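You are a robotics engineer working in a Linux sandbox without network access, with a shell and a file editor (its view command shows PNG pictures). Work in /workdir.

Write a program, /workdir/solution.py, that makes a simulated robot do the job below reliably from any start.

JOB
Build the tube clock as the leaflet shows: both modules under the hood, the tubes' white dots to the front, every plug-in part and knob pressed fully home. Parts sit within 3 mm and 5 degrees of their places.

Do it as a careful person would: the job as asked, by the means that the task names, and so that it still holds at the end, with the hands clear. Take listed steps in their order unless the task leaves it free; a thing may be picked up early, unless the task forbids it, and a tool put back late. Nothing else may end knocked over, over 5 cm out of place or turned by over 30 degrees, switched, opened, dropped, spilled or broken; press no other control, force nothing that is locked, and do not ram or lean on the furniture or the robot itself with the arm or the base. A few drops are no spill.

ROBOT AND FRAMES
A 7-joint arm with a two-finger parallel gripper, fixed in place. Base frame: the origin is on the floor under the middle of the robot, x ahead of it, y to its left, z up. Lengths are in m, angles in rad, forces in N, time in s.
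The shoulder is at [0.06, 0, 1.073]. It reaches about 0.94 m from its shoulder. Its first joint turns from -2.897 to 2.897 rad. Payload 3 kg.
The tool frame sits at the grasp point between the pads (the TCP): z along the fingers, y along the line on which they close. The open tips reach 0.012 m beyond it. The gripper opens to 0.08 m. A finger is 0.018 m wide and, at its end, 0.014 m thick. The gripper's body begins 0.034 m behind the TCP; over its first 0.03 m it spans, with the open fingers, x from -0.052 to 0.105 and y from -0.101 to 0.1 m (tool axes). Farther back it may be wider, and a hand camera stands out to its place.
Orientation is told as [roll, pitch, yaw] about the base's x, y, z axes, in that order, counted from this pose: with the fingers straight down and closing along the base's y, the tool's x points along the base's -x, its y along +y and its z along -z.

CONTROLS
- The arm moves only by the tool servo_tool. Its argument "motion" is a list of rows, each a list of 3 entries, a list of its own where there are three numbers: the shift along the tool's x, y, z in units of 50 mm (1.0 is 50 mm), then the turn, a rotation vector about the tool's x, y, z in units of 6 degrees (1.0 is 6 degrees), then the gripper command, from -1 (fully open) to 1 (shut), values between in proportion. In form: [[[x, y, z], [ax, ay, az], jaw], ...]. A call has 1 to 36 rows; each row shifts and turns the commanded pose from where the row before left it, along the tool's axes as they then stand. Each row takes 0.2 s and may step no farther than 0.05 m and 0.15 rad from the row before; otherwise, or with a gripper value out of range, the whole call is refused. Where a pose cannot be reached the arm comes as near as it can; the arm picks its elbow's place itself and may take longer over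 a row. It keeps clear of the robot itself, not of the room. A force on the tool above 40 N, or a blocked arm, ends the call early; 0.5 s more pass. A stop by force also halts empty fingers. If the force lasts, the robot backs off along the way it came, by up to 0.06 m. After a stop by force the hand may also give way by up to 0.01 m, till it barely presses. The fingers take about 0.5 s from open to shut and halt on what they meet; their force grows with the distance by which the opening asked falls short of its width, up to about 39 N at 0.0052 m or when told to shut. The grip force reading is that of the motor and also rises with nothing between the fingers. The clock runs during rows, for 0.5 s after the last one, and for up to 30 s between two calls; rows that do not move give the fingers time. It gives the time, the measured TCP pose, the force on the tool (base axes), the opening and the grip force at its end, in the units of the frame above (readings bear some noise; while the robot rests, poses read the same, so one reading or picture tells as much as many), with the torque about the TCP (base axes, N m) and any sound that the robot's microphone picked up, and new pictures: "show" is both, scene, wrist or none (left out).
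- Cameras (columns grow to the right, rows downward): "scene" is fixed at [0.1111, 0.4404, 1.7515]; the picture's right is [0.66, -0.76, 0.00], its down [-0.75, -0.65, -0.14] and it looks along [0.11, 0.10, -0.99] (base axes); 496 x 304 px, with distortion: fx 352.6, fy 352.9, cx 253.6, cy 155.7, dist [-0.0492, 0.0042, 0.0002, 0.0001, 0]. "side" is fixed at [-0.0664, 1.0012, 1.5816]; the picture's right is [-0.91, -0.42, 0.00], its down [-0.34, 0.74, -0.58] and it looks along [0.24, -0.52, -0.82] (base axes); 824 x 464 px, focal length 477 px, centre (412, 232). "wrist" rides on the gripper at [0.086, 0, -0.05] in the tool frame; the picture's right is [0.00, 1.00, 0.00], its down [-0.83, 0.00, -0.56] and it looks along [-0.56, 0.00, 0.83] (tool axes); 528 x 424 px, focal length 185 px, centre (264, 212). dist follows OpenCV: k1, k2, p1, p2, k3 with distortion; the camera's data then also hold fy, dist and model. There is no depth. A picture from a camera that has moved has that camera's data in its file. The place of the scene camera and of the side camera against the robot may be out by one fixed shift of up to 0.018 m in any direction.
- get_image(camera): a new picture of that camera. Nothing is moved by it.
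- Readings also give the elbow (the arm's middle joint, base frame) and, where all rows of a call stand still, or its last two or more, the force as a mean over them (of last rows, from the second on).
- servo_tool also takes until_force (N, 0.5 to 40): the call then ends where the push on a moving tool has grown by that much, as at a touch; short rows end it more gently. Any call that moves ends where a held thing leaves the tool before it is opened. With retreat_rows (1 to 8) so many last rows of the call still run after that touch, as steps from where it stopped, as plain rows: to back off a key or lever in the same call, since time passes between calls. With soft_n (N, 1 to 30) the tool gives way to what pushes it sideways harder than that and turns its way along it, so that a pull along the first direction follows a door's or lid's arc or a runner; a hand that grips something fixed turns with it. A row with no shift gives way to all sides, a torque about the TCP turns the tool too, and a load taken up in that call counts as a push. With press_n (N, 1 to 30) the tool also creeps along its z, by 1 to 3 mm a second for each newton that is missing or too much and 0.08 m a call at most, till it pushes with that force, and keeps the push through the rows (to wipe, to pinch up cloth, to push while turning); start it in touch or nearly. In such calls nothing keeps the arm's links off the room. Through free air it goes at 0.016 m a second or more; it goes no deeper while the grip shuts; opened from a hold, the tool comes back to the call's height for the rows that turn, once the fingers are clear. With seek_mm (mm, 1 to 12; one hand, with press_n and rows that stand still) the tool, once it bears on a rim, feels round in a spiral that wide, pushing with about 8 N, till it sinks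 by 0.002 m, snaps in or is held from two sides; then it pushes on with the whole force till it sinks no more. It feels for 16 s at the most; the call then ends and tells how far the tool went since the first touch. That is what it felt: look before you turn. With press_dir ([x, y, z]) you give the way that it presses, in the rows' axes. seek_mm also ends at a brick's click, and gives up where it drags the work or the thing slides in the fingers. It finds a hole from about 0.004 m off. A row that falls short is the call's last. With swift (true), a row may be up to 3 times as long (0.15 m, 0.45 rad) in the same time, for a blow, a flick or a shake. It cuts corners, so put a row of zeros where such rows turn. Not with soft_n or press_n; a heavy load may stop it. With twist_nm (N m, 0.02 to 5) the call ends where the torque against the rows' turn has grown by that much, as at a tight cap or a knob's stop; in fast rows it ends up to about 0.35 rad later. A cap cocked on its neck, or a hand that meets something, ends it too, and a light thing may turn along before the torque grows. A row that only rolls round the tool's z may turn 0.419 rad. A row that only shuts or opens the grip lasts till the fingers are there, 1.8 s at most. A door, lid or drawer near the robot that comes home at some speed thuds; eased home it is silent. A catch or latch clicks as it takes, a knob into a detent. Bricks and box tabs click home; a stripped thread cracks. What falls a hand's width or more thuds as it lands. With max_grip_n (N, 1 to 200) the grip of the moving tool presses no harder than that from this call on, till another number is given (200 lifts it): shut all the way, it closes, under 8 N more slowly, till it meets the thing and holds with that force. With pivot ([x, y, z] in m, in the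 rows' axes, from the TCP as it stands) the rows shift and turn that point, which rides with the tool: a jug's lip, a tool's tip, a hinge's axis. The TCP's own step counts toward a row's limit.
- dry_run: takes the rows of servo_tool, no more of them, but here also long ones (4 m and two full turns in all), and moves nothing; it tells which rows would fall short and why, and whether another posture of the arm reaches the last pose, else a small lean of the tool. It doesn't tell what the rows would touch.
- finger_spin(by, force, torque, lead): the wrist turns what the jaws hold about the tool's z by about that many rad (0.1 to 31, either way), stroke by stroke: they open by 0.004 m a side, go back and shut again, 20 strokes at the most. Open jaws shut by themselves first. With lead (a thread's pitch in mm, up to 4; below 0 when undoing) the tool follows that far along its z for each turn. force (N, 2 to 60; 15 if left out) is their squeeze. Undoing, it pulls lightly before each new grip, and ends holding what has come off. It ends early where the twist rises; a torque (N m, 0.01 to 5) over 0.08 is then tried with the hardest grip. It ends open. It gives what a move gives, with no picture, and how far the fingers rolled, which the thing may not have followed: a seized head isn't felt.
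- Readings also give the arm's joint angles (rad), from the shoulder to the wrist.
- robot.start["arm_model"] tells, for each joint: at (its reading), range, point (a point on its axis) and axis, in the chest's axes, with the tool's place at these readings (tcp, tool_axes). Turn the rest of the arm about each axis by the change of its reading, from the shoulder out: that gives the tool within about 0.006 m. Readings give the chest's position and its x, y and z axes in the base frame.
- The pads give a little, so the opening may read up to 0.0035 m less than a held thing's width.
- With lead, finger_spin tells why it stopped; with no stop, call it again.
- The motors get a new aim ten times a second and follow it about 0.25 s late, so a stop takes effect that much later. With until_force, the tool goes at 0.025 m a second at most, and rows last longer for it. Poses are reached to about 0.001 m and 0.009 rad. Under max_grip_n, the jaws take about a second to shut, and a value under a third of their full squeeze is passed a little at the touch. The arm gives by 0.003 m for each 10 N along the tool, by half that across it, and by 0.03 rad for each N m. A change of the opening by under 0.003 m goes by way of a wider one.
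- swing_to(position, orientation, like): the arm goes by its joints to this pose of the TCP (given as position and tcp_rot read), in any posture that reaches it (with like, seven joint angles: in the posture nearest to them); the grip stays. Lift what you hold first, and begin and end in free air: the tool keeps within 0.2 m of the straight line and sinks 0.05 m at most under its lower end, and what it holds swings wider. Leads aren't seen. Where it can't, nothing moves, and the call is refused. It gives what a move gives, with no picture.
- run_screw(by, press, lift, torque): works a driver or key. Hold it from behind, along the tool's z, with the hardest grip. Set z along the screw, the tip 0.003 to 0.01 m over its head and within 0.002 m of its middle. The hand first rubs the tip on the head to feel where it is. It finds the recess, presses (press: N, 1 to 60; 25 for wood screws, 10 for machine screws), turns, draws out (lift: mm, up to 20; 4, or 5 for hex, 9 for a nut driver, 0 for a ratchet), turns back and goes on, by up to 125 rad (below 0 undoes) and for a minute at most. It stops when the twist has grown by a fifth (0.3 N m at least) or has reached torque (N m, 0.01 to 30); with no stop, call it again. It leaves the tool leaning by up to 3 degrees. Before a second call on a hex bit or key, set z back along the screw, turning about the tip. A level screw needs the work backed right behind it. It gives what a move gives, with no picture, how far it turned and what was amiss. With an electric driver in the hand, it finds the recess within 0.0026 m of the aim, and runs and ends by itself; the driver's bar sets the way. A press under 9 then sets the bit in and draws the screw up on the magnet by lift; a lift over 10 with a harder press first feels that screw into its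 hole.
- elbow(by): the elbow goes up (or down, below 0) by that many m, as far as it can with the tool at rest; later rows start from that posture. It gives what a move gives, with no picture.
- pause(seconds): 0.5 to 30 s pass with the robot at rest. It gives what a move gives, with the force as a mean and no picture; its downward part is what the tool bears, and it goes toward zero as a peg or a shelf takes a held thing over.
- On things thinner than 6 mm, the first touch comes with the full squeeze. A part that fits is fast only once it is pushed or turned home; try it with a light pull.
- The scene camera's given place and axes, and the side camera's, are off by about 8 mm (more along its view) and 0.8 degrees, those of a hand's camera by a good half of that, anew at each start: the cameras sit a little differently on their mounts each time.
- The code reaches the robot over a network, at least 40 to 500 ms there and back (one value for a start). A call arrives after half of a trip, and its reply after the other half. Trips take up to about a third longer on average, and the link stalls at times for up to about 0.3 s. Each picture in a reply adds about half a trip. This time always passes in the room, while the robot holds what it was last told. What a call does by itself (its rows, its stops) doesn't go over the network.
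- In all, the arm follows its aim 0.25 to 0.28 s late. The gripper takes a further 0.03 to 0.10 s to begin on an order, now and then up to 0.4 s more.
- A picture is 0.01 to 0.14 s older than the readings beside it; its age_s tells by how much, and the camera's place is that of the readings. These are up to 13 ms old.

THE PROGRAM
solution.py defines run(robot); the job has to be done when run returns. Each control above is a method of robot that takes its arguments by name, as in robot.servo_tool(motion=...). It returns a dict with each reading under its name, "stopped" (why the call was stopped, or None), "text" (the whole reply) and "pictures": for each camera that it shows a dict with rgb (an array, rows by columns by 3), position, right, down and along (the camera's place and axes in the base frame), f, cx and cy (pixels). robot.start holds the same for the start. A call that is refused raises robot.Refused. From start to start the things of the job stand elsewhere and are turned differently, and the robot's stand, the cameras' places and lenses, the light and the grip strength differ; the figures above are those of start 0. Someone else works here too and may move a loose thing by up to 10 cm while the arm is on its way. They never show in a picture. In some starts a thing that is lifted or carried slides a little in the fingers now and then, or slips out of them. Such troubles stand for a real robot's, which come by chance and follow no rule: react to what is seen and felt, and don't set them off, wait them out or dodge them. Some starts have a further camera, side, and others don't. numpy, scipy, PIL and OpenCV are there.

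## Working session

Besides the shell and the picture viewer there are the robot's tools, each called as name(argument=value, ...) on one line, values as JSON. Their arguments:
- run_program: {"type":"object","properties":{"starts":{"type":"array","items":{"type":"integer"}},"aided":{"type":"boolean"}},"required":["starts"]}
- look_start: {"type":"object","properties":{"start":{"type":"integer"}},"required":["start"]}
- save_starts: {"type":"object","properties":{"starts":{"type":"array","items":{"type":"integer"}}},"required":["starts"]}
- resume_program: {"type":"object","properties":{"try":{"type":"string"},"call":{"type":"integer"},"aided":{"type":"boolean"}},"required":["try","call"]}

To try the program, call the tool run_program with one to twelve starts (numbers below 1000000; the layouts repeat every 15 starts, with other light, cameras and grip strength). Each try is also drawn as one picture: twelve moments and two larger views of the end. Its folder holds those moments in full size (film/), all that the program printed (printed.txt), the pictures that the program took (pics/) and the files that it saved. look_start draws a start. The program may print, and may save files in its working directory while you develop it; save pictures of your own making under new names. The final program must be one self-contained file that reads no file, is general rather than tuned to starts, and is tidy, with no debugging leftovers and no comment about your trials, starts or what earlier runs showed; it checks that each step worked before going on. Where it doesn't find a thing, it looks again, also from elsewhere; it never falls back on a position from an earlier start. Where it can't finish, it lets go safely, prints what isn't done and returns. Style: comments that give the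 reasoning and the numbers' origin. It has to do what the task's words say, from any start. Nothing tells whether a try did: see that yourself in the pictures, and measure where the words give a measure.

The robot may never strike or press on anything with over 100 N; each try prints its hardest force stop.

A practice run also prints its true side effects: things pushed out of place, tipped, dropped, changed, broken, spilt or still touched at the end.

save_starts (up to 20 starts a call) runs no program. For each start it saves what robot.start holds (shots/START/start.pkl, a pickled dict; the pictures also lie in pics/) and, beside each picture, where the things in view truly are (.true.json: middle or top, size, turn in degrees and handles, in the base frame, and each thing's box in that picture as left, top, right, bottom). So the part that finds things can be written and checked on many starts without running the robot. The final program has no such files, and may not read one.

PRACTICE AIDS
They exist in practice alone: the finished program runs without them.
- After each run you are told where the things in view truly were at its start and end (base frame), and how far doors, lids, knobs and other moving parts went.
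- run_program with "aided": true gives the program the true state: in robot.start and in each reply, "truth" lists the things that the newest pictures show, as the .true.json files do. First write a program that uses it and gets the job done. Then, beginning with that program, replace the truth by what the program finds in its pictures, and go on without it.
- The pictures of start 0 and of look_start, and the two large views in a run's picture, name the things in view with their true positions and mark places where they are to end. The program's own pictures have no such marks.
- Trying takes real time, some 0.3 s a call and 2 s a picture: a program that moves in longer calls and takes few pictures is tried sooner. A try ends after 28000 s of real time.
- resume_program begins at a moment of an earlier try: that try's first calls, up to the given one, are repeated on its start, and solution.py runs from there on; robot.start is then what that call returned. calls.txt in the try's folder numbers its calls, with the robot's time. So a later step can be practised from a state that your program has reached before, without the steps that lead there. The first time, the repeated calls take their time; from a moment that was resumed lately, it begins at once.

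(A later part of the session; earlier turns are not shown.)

run_program(starts=[177,175,180,184,176,186,189,193,195,197,198,199], aided=true)

```text
start 177: the program ran to its end; ended at 889 s after 454 calls; force stops 0; side effects: none; picture: runs/039_start177/film.png
truly, at the start (base frame, m): clock hood middle [0.269, 0.368, 0.766], turned -45.0 degrees; blue power module middle [0.417, 0.198, 0.762], turned -45.0 degrees; purple timer module middle [0.103, 0.541, 0.76], turned -167.0 degrees; number tube middle [0.156, 0.679, 0.786], turned -45.0 degrees; number tube middle [0.205, 0.629, 0.786], turned -45.0 degrees; number tube middle [0.531, 0.304, 0.786], turned -45.0 degrees; number tube middle [0.558, 0.304, 0.761], turned 26.0 degrees; colon lamp middle [0.192, 0.365, 0.779], turned -89.0 degrees; brass knob middle [0.092, 0.615, 0.758], turned -45.0 degrees; brass knob middle [0.495, 0.212, 0.758], turned -45.0 degrees; clock base middle [0.361, 0.46, 0.783], turned -45.0 degrees; clock board middle [0.318, 0.417, 0.75], turned -45.0 degrees
truly, at the end (base frame, m): clock hood middle [0.36, 0.459, 0.788], turned -45.0 degrees; blue power module middle [0.281, 0.538, 0.786], turned -45.0 degrees; purple timer module middle [0.439, 0.379, 0.786], turned -45.0 degrees; number tube middle [0.31, 0.507, 0.831], turned -45.0 degrees; number tube middle [0.411, 0.408, 0.831], turned -45.0 degrees; number tube middle [0.336, 0.483, 0.831], turned -45.0 degrees; number tube middle [0.384, 0.435, 0.83], turned -46.0 degrees; colon lamp middle [0.36, 0.459, 0.825], turned 135.0 degrees; brass knob middle [0.259, 0.561, 0.814], turned 35.0 degrees; brass knob middle [0.462, 0.357, 0.814], turned -128.0 degrees; clock base middle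 [0.36, 0.459, 0.783], turned -45.0 degrees; clock board middle [0.318, 0.417, 0.75], turned -45.0 degrees; clock leaflet middle [0.55, 0.667, 0.873], turned -61.0 degrees
Setback: the number tube has slid by 4 mm and swung by 0 degrees.
Setback: the knob is not in the hand.
Setback: the knob is not in the hand.
The clock is built.

start 175: the program ran to its end; ended at 928 s after 507 calls; force stops 0; side effects: none; picture: runs/039_start175/film.png
truly, at the start (base frame, m): clock hood middle [0.269, 0.438, 0.766], turned -45.0 degrees; blue power module middle [0.417, 0.269, 0.762], turned -45.0 degrees; purple timer module middle [0.099, 0.587, 0.762], turned -45.0 degrees; number tube middle [0.156, 0.75, 0.786], turned -45.0 degrees; number tube middle [0.205, 0.7, 0.786], turned -45.0 degrees; number tube middle [0.53, 0.375, 0.786], turned -45.0 degrees; number tube middle [0.529, 0.3, 0.761], turned -61.0 degrees; colon lamp middle [0.057, 0.651, 0.779], turned -63.0 degrees; brass knob middle [0.092, 0.686, 0.758], turned -45.0 degrees; brass knob middle [0.479, 0.283, 0.758], turned -93.0 degrees
truly, at the end (base frame, m): clock hood middle [0.359, 0.528, 0.788], turned -45.0 degrees; blue power module middle [0.279, 0.605, 0.786], turned -45.0 degrees; purple timer module middle [0.439, 0.448, 0.786], turned -45.0 degrees; number tube middle [0.307, 0.577, 0.831], turned -45.0 degrees; number tube middle [0.41, 0.476, 0.83], turned -44.0 degrees; number tube middle [0.334, 0.551, 0.83], turned -44.0 degrees; number tube middle [0.383, 0.503, 0.83], turned -44.0 degrees; colon lamp middle [0.359, 0.527, 0.826], turned 135.0 degrees; brass knob middle [0.256, 0.628, 0.814], turned 47.0 degrees; brass knob middle [0.461, 0.426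, 0.814], turned 165.0 degrees; clock base middle [0.359, 0.527, 0.783], turned -44.0 degrees; clock board middle [0.318, 0.488, 0.75], turned -45.0 degrees; clock leaflet middle [0.504, 0.756, 0.873], turned -53.0 degrees
Setback: the colon lamp has slid by 1 mm and swung by 10 degrees.
The clock is built.

start 180: the program ran to its end; ended at 936 s after 538 calls; force stops 0; side effects: none; picture: runs/039_start180/film.png
truly, at the start (base frame, m): clock hood middle [0.198, 0.509, 0.766], turned -45.0 degrees; blue power module middle [0.346, 0.339, 0.762], turned -45.0 degrees; purple timer module middle [0.028, 0.658, 0.762], turned -45.0 degrees; number tube middle [0.085, 0.82, 0.786], turned -45.0 degrees; number tube middle [0.134, 0.771, 0.786], turned -45.0 degrees; number tube middle [0.46, 0.445, 0.786], turned -45.0 degrees; number tube middle [0.469, 0.35, 0.761], turned 154.0 degrees; colon lamp middle [-0.07, 0.79, 0.769], turned -20.0 degrees; brass knob middle [0.017, 0.775, 0.758], turned -27.0 degrees; brass knob middle [0.444, 0.356, 0.758], turned -103.0 degrees; clock base middle [0.29, 0.601, 0.783], turned -45.0 degrees; clock board middle [0.247, 0.559, 0.75], turned -45.0 degrees
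truly, at the end (base frame, m): clock hood middle [0.29, 0.6, 0.788], turned -45.0 degrees; blue power module middle [0.211, 0.681, 0.786], turned -45.0 degrees; purple timer module middle [0.369, 0.522, 0.786], turned -45.0 degrees; number tube middle [0.239, 0.652, 0.831], turned -45.0 degrees; number tube middle [0.341, 0.55, 0.83], turned -44.0 degrees; number tube middle [0.265, 0.625, 0.831], turned -45.0 degrees; number tube middle [0.314, 0.577, 0.83], turned -45.0 degrees; colon lamp middle [0.29, 0.601, 0.825], turned 135.0 degrees; brass knob middle [0.188, 0.703, 0.814], turned 62.0 degrees; brass knob middle [0.392, 0.499, 0.814], turned -165.0 degrees; clock base middle [0.29, 0.601, 0.783], turned -45.0 degrees; clock board middle [0.247, 0.559, 0.75], turned -45.0 degrees; clock leaflet middle [0.463, 0.795, 0.873], turned -49.0 degrees
The clock is built.

start 184: the program ran to its end; ended at 990 s after 495 calls; force stops 0; side effects: none; picture: runs/039_start184/film.png
truly, at the start (base frame, m): clock hood middle [0.233, 0.474, 0.766], turned -45.0 degrees; blue power module middle [0.378, 0.325, 0.76], turned 47.0 degrees; purple timer module middle [0.087, 0.642, 0.76], turned 7.0 degrees; number tube middle [0.12, 0.785, 0.786], turned -45.0 degrees; number tube middle [0.17, 0.735, 0.786], turned -45.0 degrees; number tube middle [0.46, 0.436, 0.774], turned 155.0 degrees; number tube middle [0.556, 0.435, 0.761], turned 31.0 degrees; colon lamp middle [0.112, 0.718, 0.779], turned 8.0 degrees; brass knob middle [0.057, 0.721, 0.758], turned -45.0 degrees; brass knob middle [0.462, 0.344, 0.758], turned -5.0 degrees; clock base middle [0.325, 0.566, 0.783], turned -45.0 degrees; clock board middle [0.283, 0.523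, 0.75], turned -45.0 degrees; clock leaflet middle [0.604, 0.672, 0.873], turned -29.0 degrees
truly, at the end (base frame, m): clock hood middle [0.325, 0.566, 0.788], turned -45.0 degrees; blue power module middle [0.246, 0.645, 0.786], turned -45.0 degrees; purple timer module middle [0.405, 0.486, 0.786], turned -45.0 degrees; number tube middle [0.274, 0.617, 0.83], turned -45.0 degrees; number tube middle [0.376, 0.515, 0.83], turned -45.0 degrees; number tube middle [0.301, 0.589, 0.831], turned -45.0 degrees; number tube middle [0.349, 0.541, 0.83], turned -44.0 degrees; colon lamp middle [0.325, 0.566, 0.825], turned 134.0 degrees; brass knob middle [0.223, 0.667, 0.814], turned 7.0 degrees; brass knob middle [0.427, 0.464, 0.814], turned 124.0 degrees; clock base middle [0.325, 0.566, 0.783], turned -45.0 degrees; clock board middle [0.283, 0.523, 0.75], turned -45.0 degrees; clock leaflet middle [0.604, 0.672, 0.873], turned -29.0 degrees
Setback: a swing fell short: the held thing left the tool; the commanded pose is now the measured one.
The clock is built.

start 176: the program ran to its end; ended at 806 s after 421 calls; force stops 0; side effects: none; picture: runs/039_start176/film.png
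truly, at the start (base frame, m): clock hood middle [0.233, 0.544, 0.766], turned -45.0 degrees; blue power module middle [0.382, 0.375, 0.762], turned -45.0 degrees; purple timer module middle [0.064, 0.693, 0.762], turned -45.0 degrees; number tube middle [0.12, 0.856, 0.786], turned -45.0 degrees; number tube middle [0.17, 0.806, 0.786], turned -45.0 degrees; number tube middle [0.495, 0.481, 0.786], turned -45.0 degrees; number tube middle [0.544, 0.431, 0.786], turned -45.0 degrees; colon lamp middle [0.025, 0.745, 0.779], turned -130.0 degrees; brass knob middle [0.057, 0.792, 0.758], turned -45.0 degrees; brass knob middle [0.46, 0.389, 0.758], turned -45.0 degrees
truly, at the end (base frame, m): clock hood middle [0.325, 0.636, 0.788], turned -45.0 degrees; blue power module middle [0.246, 0.716, 0.786], turned -45.0 degrees; purple timer module middle [0.404, 0.557, 0.786], turned -45.0 degrees; number tube middle [0.274, 0.687, 0.83], turned -44.0 degrees; number tube middle [0.376, 0.586, 0.83], turned -46.0 degrees; number tube middle [0.301, 0.66, 0.83], turned -44.0 degrees; number tube middle [0.349, 0.612, 0.831], turned -44.0 degrees; colon lamp middle [0.325, 0.636, 0.825], turned 135.0 degrees; brass knob middle [0.223, 0.738, 0.814], turned 46.0 degrees; brass knob middle [0.427, 0.535, 0.814], turned -3.0 degrees; clock base middle [0.325, 0.636, 0.783], turned -45.0 degrees; clock board middle [0.283, 0.594, 0.75], turned -45.0 degrees; clock leaflet middle [0.538, 0.836, 0.873], turned -38.0 degrees
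Setback: the number tube has slid by 23 mm and swung by 1 degrees.
Setback: the knob has slid by 10 mm and swung by 1 degrees.
The clock is built.

start 186: the program ran to its end; ended at 776 s after 439 calls; force stops 0; side effects: none; picture: runs/039_start186/film.png
truly, at the start (base frame, m): clock hood middle [0.198, 0.509, 0.766], turned -45.0 degrees; blue power module middle [0.346, 0.339, 0.762], turned -45.0 degrees; purple timer module middle [0.028, 0.658, 0.762], turned -45.0 degrees; number tube middle [0.085, 0.82, 0.786], turned -45.0 degrees; number tube middle [0.159, 0.77, 0.784], turned 71.0 degrees; number tube middle [0.46, 0.445, 0.786], turned -45.0 degrees; number tube middle [0.509, 0.396, 0.786], turned -45.0 degrees; colon lamp middle [0.305, 0.684, 0.779], turned -165.0 degrees; brass knob middle [0.021, 0.757, 0.758], turned -45.0 degrees; brass knob middle [0.421, 0.376, 0.758], turned 128.0 degrees; clock board middle [0.247, 0.559, 0.75], turned -45.0 degrees; clock base middle [0.29, 0.601, 0.783], turned -45.0 degrees
truly, at the end (base frame, m): clock hood middle [0.288, 0.599, 0.788], turned -46.0 degrees; blue power module middle [0.21, 0.679, 0.786], turned -45.0 degrees; purple timer module middle [0.367, 0.519, 0.786], turned -45.0 degrees; number tube middle [0.238, 0.651, 0.83], turned -46.0 degrees; number tube middle [0.339, 0.548, 0.831], turned -46.0 degrees; number tube middle [0.312, 0.575, 0.83], turned -45.0 degrees; number tube middle [0.264, 0.624, 0.831], turned -46.0 degrees; colon lamp middle [0.288, 0.599, 0.825], turned -46.0 degrees; brass knob middle [0.188, 0.702, 0.814], turned 44.0 degrees; brass knob middle [0.389, 0.496, 0.814], turned 143.0 degrees; clock base middle [0.288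, 0.599, 0.783], turned -46.0 degrees; clock board middle [0.247, 0.559, 0.75], turned -45.0 degrees; clock leaflet middle [0.503, 0.794, 0.873], turned -58.0 degrees
Setback: the purple module does not show in its place.
The clock is built.

start 189: the program ran to its end; ended at 953 s after 500 calls; force stops 0; side effects: none; picture: runs/039_start189/film.png
truly, at the start (base frame, m): clock hood middle [0.269, 0.438, 0.766], turned -45.0 degrees; blue power module middle [0.429, 0.304, 0.76], turned -50.0 degrees; purple timer module middle [0.119, 0.582, 0.761], turned 25.0 degrees; number tube middle [0.156, 0.75, 0.786], turned -45.0 degrees; number tube middle [0.205, 0.7, 0.786], turned -45.0 degrees; number tube middle [0.53, 0.375, 0.786], turned -45.0 degrees; number tube middle [0.58, 0.325, 0.786], turned -45.0 degrees; colon lamp middle [0.191, 0.421, 0.779], turned -153.0 degrees; brass knob middle [0.092, 0.686, 0.758], turned -45.0 degrees; brass knob middle [0.495, 0.283, 0.758], turned -45.0 degrees; clock board middle [0.318, 0.488, 0.75], turned -45.0 degrees; clock base middle [0.361, 0.53, 0.783], turned -45.0 degrees
truly, at the end (base frame, m): clock hood middle [0.361, 0.531, 0.788], turned -45.0 degrees; blue power module middle [0.281, 0.61, 0.786], turned -45.0 degrees; purple timer module middle [0.44, 0.451, 0.786], turned -45.0 degrees; number tube middle [0.309, 0.581, 0.83], turned -45.0 degrees; number tube middle [0.411, 0.48, 0.831], turned -43.0 degrees; number tube middle [0.384, 0.506, 0.83], turned -45.0 degrees; number tube middle [0.336, 0.555, 0.83], turned -46.0 degrees; colon lamp middle [0.36, 0.531, 0.825], turned -44.0 degrees; brass knob middle [0.259, 0.632, 0.814], turned -171.0 degrees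; brass knob middle [0.462, 0.429, 0.814], turned 11.0 degrees; clock base middle [0.36, 0.53, 0.783], turned -45.0 degrees; clock board middle [0.318, 0.488, 0.75], turned -45.0 degrees; clock leaflet middle [0.551, 0.703, 0.873], turned -40.0 degrees
Setback: the number tube has slid by 9 mm and swung by 0 degrees.
Setback: a swing fell short: the held thing left the tool; the commanded pose is now the measured one.
Setback: a swing fell short: the held thing left the tool; the commanded pose is now the measured one.
The clock is built.

start 193: the program ran to its end; ended at 913 s after 465 calls; force stops 0; side effects: none; picture: runs/039_start193/film.png
truly, at the start (base frame, m): clock hood middle [0.339, 0.438, 0.766], turned -45.0 degrees; blue power module middle [0.494, 0.256, 0.763], turned 43.0 degrees; purple timer module middle [0.17, 0.587, 0.762], turned -45.0 degrees; number tube middle [0.284, 0.736, 0.761], turned -103.0 degrees; number tube middle [0.276, 0.7, 0.786], turned -45.0 degrees; number tube middle [0.601, 0.375, 0.786], turned -45.0 degrees; number tube middle [0.651, 0.325, 0.786], turned -45.0 degrees; colon lamp middle [0.259, 0.602, 0.779], turned 38.0 degrees; brass knob middle [0.163, 0.686, 0.758], turned -45.0 degrees; brass knob middle [0.566, 0.283, 0.758], turned -45.0 degrees; clock board middle [0.389, 0.488, 0.75], turned -45.0 degrees; clock base middle [0.431, 0.53, 0.783], turned -45.0 degrees
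truly, at the end (base frame, m): clock hood middle [0.431, 0.53, 0.788], turned -45.0 degrees; blue power module middle [0.352, 0.61, 0.786], turned -45.0 degrees; purple timer module middle [0.511, 0.451, 0.786], turned -45.0 degrees; number tube middle [0.455, 0.506, 0.83], turned -44.0 degrees; number tube middle [0.381, 0.581, 0.83], turned -44.0 degrees; number tube middle [0.407, 0.555, 0.83], turned -45.0 degrees; number tube middle [0.482, 0.479, 0.83], turned -45.0 degrees; colon lamp middle [0.431, 0.53, 0.825], turned -45.0 degrees; brass knob middle [0.33, 0.632, 0.814], turned 39.0 degrees; brass knob middle [0.533, 0.429, 0.814], turned 16.0 degrees; clock base middle [0.431, 0.53, 0.783], turned -45.0 degrees; clock board middle [0.389, 0.488, 0.75], turned -45.0 degrees; clock leaflet middle [0.659, 0.664, 0.873], turned -51.0 degrees
Setback: the number tube has slid by 6 mm and swung by 0 degrees.
Setback: a swing fell short: the held thing left the tool; the commanded pose is now the measured one.
The clock is built.

start 195: the program ran to its end; ended at 876 s after 434 calls; force stops 1, the hardest at 40 N; side effects: none; picture: runs/039_start195/film.png
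truly, at the start (base frame, m): clock hood middle [0.198, 0.509, 0.766], turned -45.0 degrees; blue power module middle [0.346, 0.339, 0.762], turned -45.0 degrees; purple timer module middle [0.028, 0.658, 0.762], turned -45.0 degrees; number tube middle [0.085, 0.82, 0.786], turned -45.0 degrees; number tube middle [0.134, 0.771, 0.786], turned -45.0 degrees; number tube middle [0.46, 0.445, 0.786], turned -45.0 degrees; number tube middle [0.469, 0.35, 0.761], turned 154.0 degrees; colon lamp middle [-0.07, 0.79, 0.769], turned -20.0 degrees; brass knob middle [0.017, 0.775, 0.758], turned -27.0 degrees; brass knob middle [0.444, 0.356, 0.758], turned -103.0 degrees
truly, at the end (base frame, m): clock hood middle [0.29, 0.602, 0.788], turned -45.0 degrees; blue power module middle [0.211, 0.681, 0.786], turned -45.0 degrees; purple timer module middle [0.369, 0.522, 0.786], turned -45.0 degrees; number tube middle [0.239, 0.652, 0.83], turned -45.0 degrees; number tube middle [0.341, 0.55, 0.831], turned -45.0 degrees; number tube middle [0.266, 0.625, 0.831], turned -45.0 degrees; number tube middle [0.314, 0.577, 0.83], turned -46.0 degrees; colon lamp middle [0.29, 0.601, 0.825], turned -45.0 degrees; brass knob middle [0.188, 0.703, 0.814], turned -74.0 degrees; brass knob middle [0.392, 0.499, 0.814], turned -37.0 degrees; clock base middle [0.29, 0.601, 0.783], turned -45.0 degrees; clock board middle [0.247, 0.559, 0.75], turned -45.0 degrees; clock leaflet middle [0.463, 0.795, 0.873], turned -49.0 degrees
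The clock is built.

start 197: the program ran to its end; ended at 828 s after 438 calls; force stops 0; side effects: none; picture: runs/039_start197/film.png
truly, at the start (base frame, m): clock hood middle [0.198, 0.509, 0.766], turned -45.0 degrees; blue power module middle [0.346, 0.339, 0.762], turned -45.0 degrees; purple timer module middle [0.028, 0.658, 0.762], turned -45.0 degrees; number tube middle [0.085, 0.82, 0.786], turned -45.0 degrees; number tube middle [0.134, 0.771, 0.786], turned -45.0 degrees; number tube middle [0.46, 0.445, 0.786], turned -45.0 degrees; number tube middle [0.509, 0.396, 0.786], turned -45.0 degrees; colon lamp middle [0.273, 0.74, 0.779], turned -176.0 degrees; brass knob middle [0.002, 0.762, 0.758], turned -69.0 degrees; brass knob middle [0.413, 0.362, 0.758], turned 70.0 degrees; clock board middle [0.247, 0.559, 0.75], turned -45.0 degrees; clock base middle [0.29, 0.601, 0.783], turned -45.0 degrees
truly, at the end (base frame, m): clock hood middle [0.289, 0.601, 0.788], turned -45.0 degrees; blue power module middle [0.21, 0.68, 0.786], turned -45.0 degrees; purple timer module middle [0.369, 0.522, 0.786], turned -45.0 degrees; number tube middle [0.239, 0.652, 0.83], turned -45.0 degrees; number tube middle [0.34, 0.55, 0.831], turned -44.0 degrees; number tube middle [0.313, 0.577, 0.83], turned -45.0 degrees; number tube middle [0.265, 0.625, 0.83], turned -46.0 degrees; colon lamp middle [0.289, 0.601, 0.825], turned -44.0 degrees; brass knob middle [0.188, 0.703, 0.814], turned 21.0 degrees; brass knob middle [0.391, 0.499, 0.814], turned 4.0 degrees; clock base middle [0.29, 0.601, 0.783], turned -45.0 degrees; clock board middle [0.248, 0.559, 0.75], turned -45.0 degrees; clock leaflet middle [0.427, 0.839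, 0.873], turned -29.0 degrees
The clock is built.

start 198: the program ran to its end; ended at 808 s after 452 calls; force stops 0; side effects: none; picture: runs/039_start198/film.png
truly, at the start (base frame, m): clock hood middle [0.269, 0.368, 0.766], turned -45.0 degrees; blue power module middle [0.417, 0.198, 0.762], turned -45.0 degrees; purple timer module middle [0.099, 0.516, 0.762], turned -45.0 degrees; number tube middle [0.173, 0.688, 0.784], turned -168.0 degrees; number tube middle [0.206, 0.655, 0.784], turned 18.0 degrees; number tube middle [0.53, 0.304, 0.786], turned -45.0 degrees; number tube middle [0.586, 0.275, 0.784], turned 120.0 degrees; colon lamp middle [0.443, 0.482, 0.779], turned -153.0 degrees; brass knob middle [0.092, 0.615, 0.758], turned -45.0 degrees; brass knob middle [0.515, 0.214, 0.758], turned 47.0 degrees; clock board middle [0.318, 0.417, 0.75], turned -45.0 degrees
truly, at the end (base frame, m): clock hood middle [0.36, 0.459, 0.788], turned -45.0 degrees; blue power module middle [0.281, 0.538, 0.786], turned -45.0 degrees; purple timer module middle [0.439, 0.38, 0.786], turned -45.0 degrees; number tube middle [0.309, 0.51, 0.831], turned -45.0 degrees; number tube middle [0.384, 0.435, 0.831], turned -44.0 degrees; number tube middle [0.336, 0.483, 0.83], turned -44.0 degrees; number tube middle [0.411, 0.408, 0.831], turned -46.0 degrees; colon lamp middle [0.36, 0.459, 0.825], turned 134.0 degrees; brass knob middle [0.258, 0.561, 0.814], turned 81.0 degrees; brass knob middle [0.462, 0.357, 0.814], turned 107.0 degrees; clock base middle [0.36, 0.459, 0.783], turned -45.0 degrees; clock board middle [0.318, 0.417, 0.75], turned -45.0 degrees; clock leaflet middle [0.606, 0.632, 0.873], turned -62.0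 degrees
The clock is built.

start 199: the program ran to its end; ended at 893 s after 473 calls; force stops 0; side effects: none; picture: runs/039_start199/film.png
truly, at the start (base frame, m): clock hood middle [0.233, 0.474, 0.766], turned -45.0 degrees; blue power module middle [0.378, 0.325, 0.76], turned 47.0 degrees; purple timer module middle [0.087, 0.642, 0.76], turned 7.0 degrees; number tube middle [0.12, 0.785, 0.786], turned -45.0 degrees; number tube middle [0.17, 0.735, 0.786], turned -45.0 degrees; number tube middle [0.46, 0.436, 0.774], turned 155.0 degrees; number tube middle [0.556, 0.435, 0.761], turned 31.0 degrees; colon lamp middle [0.112, 0.718, 0.779], turned 8.0 degrees; brass knob middle [0.057, 0.721, 0.758], turned -45.0 degrees; brass knob middle [0.462, 0.344, 0.758], turned -5.0 degrees; clock base middle [0.325, 0.566, 0.783], turned -45.0 degrees; clock board middle [0.283, 0.523, 0.75], turned -45.0 degrees; clock leaflet middle [0.604, 0.672, 0.873], turned -29.0 degrees
truly, at the end (base frame, m): clock hood middle [0.325, 0.566, 0.788], turned -45.0 degrees; blue power module middle [0.246, 0.645, 0.786], turned -44.0 degrees; purple timer module middle [0.404, 0.487, 0.786], turned -44.0 degrees; number tube middle [0.274, 0.617, 0.83], turned -45.0 degrees; number tube middle [0.376, 0.515, 0.83], turned -45.0 degrees; number tube middle [0.301, 0.59, 0.831], turned -45.0 degrees; number tube middle [0.349, 0.542, 0.83], turned -44.0 degrees; colon lamp middle [0.325, 0.566, 0.825], turned 134.0 degrees; brass knob middle [0.223, 0.667, 0.814], turned 11.0 degrees; brass knob middle [0.427, 0.464, 0.814], turned 40.0 degrees; clock base middle [0.325, 0.566, 0.783], turned -45.0 degrees; clock board middle [0.283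, 0.523, 0.75], turned -45.0 degrees; clock leaflet middle [0.604, 0.672, 0.873], turned -29.0 degrees
The clock is built.
```

```bash
cd /workdir && ls && ls runs | tail -15 && diff -rq src dev/src_038 && echo "src same as 038"; wc -l solution.py dev/solution_038.py
```

```text
__pycache__
build.sh
dev
pics
runs
shots
solution.py
src
start0
summ.py
tidy.sh
038_start179
038_start180
038_start184
039_start175
039_start176
039_start177
039_start180
039_start184
039_start186
039_start189
039_start193
039_start195
039_start197
039_start198
039_start199
src same as 038
  2283 solution.py
  2191 dev/solution_038.py
  4474 total
```

```bash
cd /workdir && cp dev/solution_038.py solution.py && for d in runs/039_*; do echo "== $d"; cat $d/printed.txt | head -12; grep -n "STOP" $d/notes.txt | head -20 | cut -c1-260; done
```

```text
== runs/039_start175
Setback: the colon lamp has slid by 1 mm and swung by 10 degrees.
The clock is built.
184:587/317/66     STOP stopped in row 19: the torque grew by the amount asked; the  commanded pose is now the measured one
186:596/318/66     STOP stopped in row 31: the torque grew by the amount asked; the  commanded pose is now the measured one
246:828/451/84     STOP stopped in row 8: it sank and bears again, or is held from t wo sides; the commanded pose is now the measured one
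== runs/039_start176
Setback: the number tube has slid by 23 mm and swung by 1 degrees.
Setback: the knob has slid by 10 mm and swung by 1 degrees.
The clock is built.
123:454/232/55     STOP stopped in row 27: the torque grew by the amount asked; the  commanded pose is now the measured one
125:464/233/55     STOP stopped in row 35: the torque grew by the amount asked; the  commanded pose is now the measured one
== runs/039_start177
Setback: the number tube has slid by 4 mm and swung by 0 degrees.
Setback: the knob is not in the hand.
Setback: the knob is not in the hand.
The clock is built.
102:401/198/50     STOP stopped in row 16: the torque grew by the amount asked; the  commanded pose is now the measured one
104:411/199/50     STOP stopped in row 35: the torque grew by the amount asked; the  commanded pose is now the measured one
122:466/226/54     STOP stopped in row 8: it sank and bears again, or is held from t wo sides; the commanded pose is now the measured one
177:679/346/71     STOP stopped in row 6: the held thing left the tool; the commande d pose is now the measured one
191:745/379/82     STOP stopped in row 1: the held thing left the tool; the commande d pose is now the measured one
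== runs/039_start180
The clock is built.
145:470/275/59     STOP stopped in row 14: the torque grew by the amount asked; the  commanded pose is now the measured one
147:479/276/59     STOP stopped in row 34: the torque grew by the amount asked; the  commanded pose is now the measured one
== runs/039_start184
Setback: a swing fell short: the held thing left the tool; the commanded pose is now the measured one.
The clock is built.
54:258/119/37     STOP the held thing left the tool; the commanded pose is now the  measured one
149:646/311/73     STOP stopped in row 14: the torque grew by the amount asked; the  commanded pose is now the measured one
151:654/312/73     STOP stopped in row 32: the torque grew by the amount asked; the  commanded pose is now the measured one
234:972/485/97     STOP stopped in row 8: it sank and bears again, or is held from t wo sides; the commanded pose is now the measured one
== runs/039_start186
Setback: the purple module does not show in its place.
The clock is built.
71:299/149/43     STOP stopped in row 8: it sank and bears again, or is held from t wo sides; the commanded pose is now the measured one
149:509/282/66     STOP stopped in row 21: the torque grew by the amount asked; the  commanded pose is now the measured one
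151:519/283/66     STOP stopped in row 34: the torque grew by the amount asked; the  commanded pose is now the measured one
219:760/429/84     STOP stopped in row 8: it sank and bears again, or is held from t wo sides; the commanded pose is now the measured one
== runs/039_start189
Setback: the number tube has slid by 9 mm and swung by 0 degrees.
Setback: a swing fell short: the held thing left the tool; the commanded pose is now the measured one.
Setback: a swing fell short: the held thing left the tool; the commanded pose is now the measured one.
The clock is built.
145:516/271/61     STOP stopped in row 22: the torque grew by the amount asked; the  commanded pose is now the measured one
147:524/272/61     STOP stopped in row 32: the torque grew by the amount asked; the  commanded pose is now the measured one
176:618/321/68     STOP stopped in row 8: it sank and bears again, or is held from t wo sides; the commanded pose is now the measured one
207:734/387/76     STOP the held thing left the tool; the commanded pose is now the  measured one
220:807/420/87     STOP the held thing left the tool; the commanded pose is now the  measured one
249:937/490/102     STOP stopped in row 8: it sank and bears again, or is held from t wo sides; the commanded pose is now the measured one
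== runs/039_start193
Setback: the number tube has slid by 6 mm and swung by 0 degrees.
Setback: a swing fell short: the held thing left the tool; the commanded pose is now the measured one.
The clock is built.
130:464/235/56     STOP stopped in row 19: the torque grew by the amount asked; the  commanded pose is now the measured one
132:474/236/56     STOP stopped in row 35: the torque grew by the amount asked; the  commanded pose is now the measured one
217:774/394/82     STOP the held thing left the tool; the commanded pose is now the  measured one
== runs/039_start195
The clock is built.
81:342/156/45     STOP stopped in row 6: the force on the tool passed its limit at  40 N (the readings are from after the stop); the commanded p
108:409/194/51     STOP stopped in row 11: the torque grew by the amount asked; the  commanded pose is now the measured one
110:419/195/51     STOP stopped in row 34: the torque grew by the amount asked; the  commanded pose is now the measured one
== runs/039_start197
The clock is built.
147:534/280/60     STOP stopped in row 8: the torque grew by the amount asked; the c ommanded pose is now the measured one
149:544/281/60     STOP stopped in row 35: the torque grew by the amount asked; the  commanded pose is now the measured one
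== runs/039_start198
The clock is built.
133:480/270/59     STOP stopped in row 18: the torque grew by the amount asked; the  commanded pose is now the measured one
135:489/271/59     STOP stopped in row 32: the torque grew by the amount asked; the  commanded pose is now the measured one
== runs/039_start199
The clock is built.
134:528/265/62     STOP stopped in row 18: the torque grew by the amount asked; the  commanded pose is now the measured one
136:537/266/62     STOP stopped in row 32: the torque grew by the amount asked; the  commanded pose is now the measured one
230:878/463/91     STOP stopped in row 8: it sank and bears again, or is held from t wo sides; the commanded pose is now the measured one
```

```bash
cd /workdir && sed -n 60,100p runs/039_start195/notes.txt | cut -c1-260; echo; sed -n 150,160p runs/039_start195/calls.txt | cut -c1-300
```

```text
267/115/39    home 18 1.03 0.54 (-0.7 -1.9 16.9) (-0.03 0.16 -0.01) ['snap']
274/119/40 sits 0.99 0.78 <blue (-112.4 59.7 26.1) t0.4 y0.1 err(-0.9 -0.5 0.1) t1 y0>
274/119/40 plug <purple (-225 -85.4 2.5) t0.0 y0.3 err(0.45 -0.5 0.25) t0 y0> [cost 6.0 tcp(0 4 24.5) tilt 0 (y90 t0 o41 c0.0) -> (112.1 59.9 26) t0 (y90 t0 o41 c0.0)]
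279/122/41 confirm purple module 0.79 (-0.06 0.2 0 0 0 -0.17)
288/127/41 gripped 22.80 25.40 (0.3 0.6 0.3) (0.6 -0.2 -0.4 -0.4 0.3 0)
295/131/42 carried <purple (111.9 59.9 91.2) t0.6 y0.1 err(-0.6 -0.5 -1) t2 y0> 22.80
295/131/42 in hand 0.74 (0 0.2 0.4 0.3 -1.8 -0.2)
295/131/42       ->  <purple (111.6 59.8 91) t1.4 y0.2 err(-0.7 -0.4 -0.8) t2 y0> 1.79
295/131/42 confirm base 0.64 (-0.8 0 0 0 0 0)
300/133/42   touch 0 0.25 5.58
302/134/42    pressed 0.04 0.20 (-0.2 -1.2 6.9) (-0.06 0.06 0.05) ['snap']
305/135/42    home 18 0.07 -0.00 (-1.5 -2 17.3) (-0.15 0.12 0.02) ['snap']
312/139/43 sits 0.82 0.50 <purple (111.6 59.5 26.1) t0.3 y0.3 err(-0.4 -0.6 -0.1) t1 y0>
312/139/43 plug <hood (0 -70 0) t0.0 y-0.0 err(-0.15 -0.02 -0.11) t0 y0> [cost 1.1 tcp(0 0 24) tilt 0 (y90 t0 o74 c0.0) -> (-0.7 59.9 22) t0 (y90 t0 o74 c0.0)]
317/142/44 confirm hood 1.00 (0.27 0.2 0 0 0 0.02)
317/142/44 confirm base 0.76 (0.8 0.8 0 0 0 -0.1)
325/146/44 gripped 57.60 58 (-0.15 0.03 0.33) (-0.27 0.12 0.34 0 0.17 0.08)
332/150/45 carried <hood (-0.4 59.9 101.9) t0.2 y-0.0 err(0.1 -0.6 0.2) t0 y0> 57.60
332/150/45 in hand 0.83 (0.1 0.1 -0.7 0 -0.5 -0.1)
332/150/45       ->  <hood (-0.5 59.9 102.2) t0.1 y-0.0 err(0.1 -0.5 -0.1) t0 y0> 0.83
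340/155/45   touch 0 0.19 12.94
342/156/45     STOP stopped in row 6: the force on the tool passed its limit at  40 N (the readings are from after the stop); the commanded p
342/156/45     MOVE press sinks {'spin': 1.5, 'rest': 8, 'press_n': 10, 'soft_n': 2} (-1.6 -2.3 2.1) (-0.1 60.5 45.7)
342/156/45    pressed 0.28 0.04 (-1.6 -2.3 2.1) (0.08 0.12 0.09) []
342/157/46 carried <hood (-0.1 60.4 22) t0.1 y-0.0 err(0.46 0.41 0.07) t0 y0> 57.60
342/157/46 in hand 0.69 (0.4 0 -0.4 0.9 0.7 -0.5)
342/157/46       ->  <hood (0.2 60.6 22.2) t0.5 y0.2 err(0.7 0.4 -0.1) t0 y0> 0.82
348/160/47 sits 1.00 0.64 <hood (-0.1 60.4 22.2) t0.3 y-0.1 err(0.5 -0.5 0.1) t0 y0>
348/160/47 plug <colon (-387.9 -61.1 -9.2) t0.0 y4.2 err(0.1 -0.2 0.6) t0 y25> [cost 3.7 tcp(0 0 33) tilt 15 (y79 t15 o29 c0.0) -> (0.1 60.7 46) t0 (y75 t15 o29 c0.0)]
355/163/48 confirm colon lamp 0.84 (0.27 0.07 0 0 0 -0.02)
364/167/48 gripped 11.70 13 (-0.2 -0.29 0.29) (-0.38 -0.05 -0.26 0.1 -0.07 -0.06)
371/171/49 carried <colon (0.3 60.5 95.9) t0.2 y-0.1 err(-0.5 0.4 -0.6) t0 y21> 11.70
371/171/49 in hand 0.72 (0.01 0.03 0.16 0.22 -0.39 -0.04)
371/171/49       ->  <colon (0.2 60.6 95.8) t0.3 y-0.1 err(-0.5 0.4 -0.6) t0 y21> 1.25
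371/171/49 confirm base 0.81 (-0.5 -0.3 0 0 0 0.1)
378/176/49   touch 0 0.32 8.23
380/177/49    pressed 0.35 7.53 (-1.5 -1.6 9.1) (0.01 0.04 -0.02) []
383/179/50 carried <colon (0.4 59.1 58) t0.3 y0.3 err(0 -0.6 0.1) t1 y21> 11.70
383/179/50 in hand 0.81 (0 0 0.1 0 0.7 0)
383/179/50       ->  <colon (0.6 59.1 58) t0.6 y0.3 err(0.1 -0.6 0.1) t1 y21> 1.25
388/184/50   touch 15 0.22 8.60

150 331.9 s servo_tool
151 335.3 s servo_tool
152 336.3 s servo_tool
153 337.2 s servo_tool
154 338.2 s servo_tool
155 339.6 s servo_tool
156 341.6 s servo_tool
157 342.5 s servo_tool
158 344.1 s servo_tool
159 346.6 s servo_tool
160 347.6 s servo_tool
```

```bash
cd /workdir && cat src/80_hands.py
```

```text
# ---------------------------------------------------------------------------
# Handling
# ---------------------------------------------------------------------------


class Hands:
    """Carries out plans, and checks each step by sight and feel."""

    def __init__(self, eyes):
        self.eyes, self.pilot, self.arm, self.bench = eyes, eyes.pilot, eyes.arm, eyes.bench

    def descend(self, *path):
        """Go down at a creep; anything that is in the way stops the hand at 6 N."""
        if not self.arm.move(path, step=10, until_force=6):
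            self.check_hold()
            raise Setback(f"the hand met something: {self.arm.reply['stopped']}")

    def check_hold(self):
        """The fingers close on nothing when a part has slipped out."""
        pilot = self.pilot
        if pilot.held and self.arm.gap < 2:
            self.bench.forget(pilot.held)
            name, pilot.held = pilot.held.kind.name, None
            raise Setback(f"the {name} is not in the hand")

    def pick(self, plan):
        arm, pilot, thing, visit = self.arm, self.pilot, plan.thing, plan.fetch
        arm.grip(visit.opening)
        pilot.travel(visit)
        view, seen = self.eyes.snap(), thing.pose
        thing.doubted = True
        if not self.eyes.confirm(thing, view) or self.eyes.missing([view]):
            raise Setback("something has been moved")
        # In the hand the hood will hide the base, so this is the last look at that.
        if thing.kind is HOOD and not self.eyes.confirm(self.bench.base, view):
            raise Setback("the base has been moved")
        # The close look from several sides is better than this one picture, unless the part has been nudged.
        if apart(seen, thing.pose)[0] < 1:
            thing.pose = seen
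        tool = thing.pose @ plan.grasp.pose
        self.descend(short_of(tool), tool)
        arm.settle(tool)
        grasp = inverse(thing.pose) @ arm.pose
        arm.grip(0)
        note("gripped", arm.gap, plan.grasp.width, arm.force, untwist(inverse(tool) @ arm.pose))
        # The pads give by up to 3.5 mm.
        if not (arm.gap > 2 if plan.grasp.rough else -4.5 < arm.gap - plan.grasp.width < 2):
            arm.grip(visit.opening)
            raise Setback(f"the fingers missed the {thing.kind.name}")
        # Shutting has drawn the part to the middle between the pads.
        grasp = grasp @ shift(0, (inverse(grasp) @ plan.grasp.pose)[1, 3], 0)
        pilot.held, pilot.grasp = thing, Grasp(thing.kind, grasp, plan.grasp.width)
        # Slowly at first, till the peg has left its holder.
        lifted = arm.move([raised(arm.aim, 14)], step=3) and arm.move([raised(tool, visit.height)])
        self.check_hold()
        if not lifted:
            raise Setback(f"the {thing.kind.name} does not come up: {arm.reply['stopped']}")

    def look_at_load(self, blind=False):
        """See how the part sits in the hand, and give the picture. A plan stands a small slip only."""
        view, name = self.eyes.snap(), self.pilot.held.kind.name
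        note("carried", self.pilot.held, self.arm.gap)
        self.check_hold()
        slip = self.eyes.check_grasp(view)
        note("      -> ", self.pilot.held, self.pilot.grasp.wobble)
        if slip and (slip[0] > 4 or slip[1] > 6):
            raise Slip(f"the {name} has slid by {slip[0]:.0f} mm and swung by {slip[1]:.0f} degrees")
        if not (slip or blind):
            raise Setback(f"the {name} does not show in the hand as it should")
        return view

    def carry(self, plan):
        """Bring the part over its goal."""
        if plan.fetch:
            self.pick(plan)
        self.pilot.travel(plan.bring)

    def let_go(self, plan):
        arm, pilot = self.arm, self.pilot
        arm.unload()
        pilot.held.pose, pilot.held = arm.pose @ inverse(pilot.grasp.pose), None
        arm.grip(plan.bring.opening)
        arm.move([short_of(arm.aim), raised(arm.aim, plan.bring.height)], step=10)

    def touch(self, tool):
        """Go down towards a pose till the part bears on something."""
        self.arm.move([tool], step=3, until_force=3)
        self.check_hold()

    def look_again(self, thing):
        """See how a part that has been let go has come to rest."""
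        self.bench.forget(thing)
        if thing.kind is HOOD:
            self.eyes.find_large_things(self.eyes.sweep())
        elif not self.eyes.inspect(apply(thing.pose, (0, 0, 12)), [thing.kind]):
            raise Setback(f"the {thing.kind.name} is not where it was put")

    def set_down(self, plan):
        """Put a part on a free spot of the mat. That works by touch even if its pose in the hand is unknown."""
        self.carry(plan)
        if not plan.grasp.rough:
            self.look_at_load(blind=True)
        tool = plan.goal @ self.pilot.grasp.pose
        if self.arm.move([raised(tool, 8)], step=10, until_force=3):
            self.arm.settle(raised(tool, 8))
            # The hand itself stays off the mat.
            self.touch(raised(tool, -min(lowest(tool, self.arm.gap) - self.bench.mat.pose[2, 3], 25)))
        self.check_hold()
        note("set down", untwist(inverse(tool) @ self.arm.pose), self.arm.force)
        self.let_go(plan)
        self.look_again(plan.thing)

    def abandon(self):
        """With no way to a free spot, lower the part where it is till it bears on something, and let go."""
        arm, pilot = self.arm, self.pilot
        arm.move([raised(arm.aim, self.bench.mat.pose[2, 3] - arm.aim[2, 3])], step=5, until_force=3)
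        pilot.held.pose, pilot.held = arm.pose @ inverse(pilot.grasp.pose), None
        arm.grip(min(pilot.grasp.width + 12, 80))

    def offset(self, goal):
        """How far the held part is to the side of a goal, and how high over it."""
        off = (self.arm.pose @ inverse(self.pilot.grasp.pose) - goal)[:3, 3]
        return np.linalg.norm(off[:2]), off[2]

    def enter(self, goal):
        """Work a part into the mouth of its socket with a light push, which cannot jam it. True if it is in."""
        arm, kind = self.arm, self.pilot.held.kind

        def sinks(**options):
            """A part that rests on the rim or in the chamfer has gone in by less than 2.8 mm."""
            arm.press(10, **options)
            self.check_hold()
            aside, height = self.offset(goal)
            note("   pressed", aside, height, arm.force, arm.reply["torque"], arm.heard.split())
            return "snap" in arm.heard or (aside < 5 and height < kind.stroke - 2.8)

        for count, angle in enumerate(WIGGLES[kind]):
            if count:
                depth = goal[2, 3] + kind.stroke - (arm.aim @ inverse(self.pilot.grasp.pose))[2, 3]
                arm.move([raised(arm.aim, depth + 5)], step=5)
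                self.look_at_load()
            mouth = raised(goal @ turn("z", angle) @ self.pilot.grasp.pose, kind.stroke + 3)
            if count:
                arm.move([mouth], step=5)
            else:
                self.descend(mouth)
            arm.settle(mouth)
            self.touch(raised(mouth, -kind.stroke - 5))
            note("  touch", angle, *self.offset(goal))
            # A lamp is more likely turned wrongly than off the hole, so it first goes through all its turns.
            if sinks(soft_n=2) or ((kind is not LAMP or count >= 12) and sinks(seek_mm=4)):
                return True
        return False

    def swivel(self, degrees):
        """The aim turned about the held part's axis."""
        return swivelled(self.arm.aim, (self.arm.pose @ inverse(self.pilot.grasp.pose))[:3, 3], degrees)

    def snap_home(self, goal):
        """Press a part home; that takes 10 to 14 N. A peg that binds is turned a little each way. True at a snap."""
        arm = self.arm
        for force, angle in ((18, 0), (20, 3), (20, -6), (26, 3)):
            arm.press(force, [self.swivel(angle)], soft_n=2)
            aside, height = self.offset(goal)
            note("   home", force, aside, height, arm.force, arm.reply["torque"], arm.heard.split())
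            if "snap" in arm.heard or aside > 5 or height < -3:
                break
        return "snap" in arm.heard

    def centre_lamp(self):
        """The lamp's peg has 6 degrees of play each way: feel for both ends and leave it in the middle."""
        arm, ends = self.arm, []
        arm.unload()
        for way in (1, -1):
            # The socket resists with 0.05 N m at 12 degrees; the pads hold about twice that.
            arm.move([self.swivel(32 * way)], spin=0.9, twist_nm=0.05)
            ends.append(arm.pose)
        note("  play", apart(*ends)[1])
        # Friction in the socket leaves the lamp a degree behind the pads.
        arm.move([self.swivel(min(apart(*ends)[1] / 2, 14.5) + 1)], spin=2)
        arm.press(15, soft_n=2)

    def plug(self, plan, seat=None):
        """Put a part into a seat on the base and press it home, or without a seat into its holder."""
        arm, bench, thing, kind = self.arm, self.bench, plan.thing, plan.thing.kind
        base, goal = bench.base.pose, plan.goal
        self.carry(plan)
        view = self.look_at_load(blind=seat is None)
        if seat is not None and kind is not HOOD and not self.eyes.confirm(bench.base, view):
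            raise Setback("the base has been moved")
        if seat is not None:
            goal = bench.base.pose @ inverse(base) @ goal
        arm.heard = ""
        if not self.enter(goal):
            raise Setback(f"the {kind.name} does not go in")
        snapped = seat is not None and kind is not HOOD and self.snap_home(goal)
        if snapped and kind is LAMP:
            self.centre_lamp()
        if not snapped:
            arm.unload()
            self.look_at_load()
        # A part that may have snapped unheard is not pulled at: it is let go and looked at.
        self.let_go(plan)
        thing.doubted = False
        if snapped:
            bench.fit(thing, seat)
        if not self.sits(thing, goal) or (seat is not None and not snapped and kind is not HOOD):
            if snapped:
                raise Setback(f"the {kind.name} does not show in its place")
            self.look_again(thing)
        elif seat is not None:
            bench.fit(thing, seat)

    def sits(self, thing, goal):
        """Whether a picture shows a part that has just been let go at its goal, and level."""
        thing.pose = goal
        share = self.eyes.nudge(thing, [self.eyes.snap()], [1.5, 1.5, 0.3, 0.3, 1, 1])
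        off = np.abs(apply(thing.pose, thing.kind.hull.points) - apply(goal, thing.kind.hull.points)).max()
        note("sits", share, off, thing)
        return share > 0.3 and off < 3


# Turns (degrees) at which a part is offered to its socket. Each step is under twice the peg's play.
WIGGLES = {BLUE: (0, 5, -5), PURPLE: (0, 5, -5), HOOD: (0, 0.5, -0.5), TUBE: (0, 4, -4, 8, -8), KNOB: (0, 0),
           LAMP: (0, 15, -15, 30, -30, 45, -45, 60, 75, 90, -60, -75, *range(-82, 90, 15))}
```

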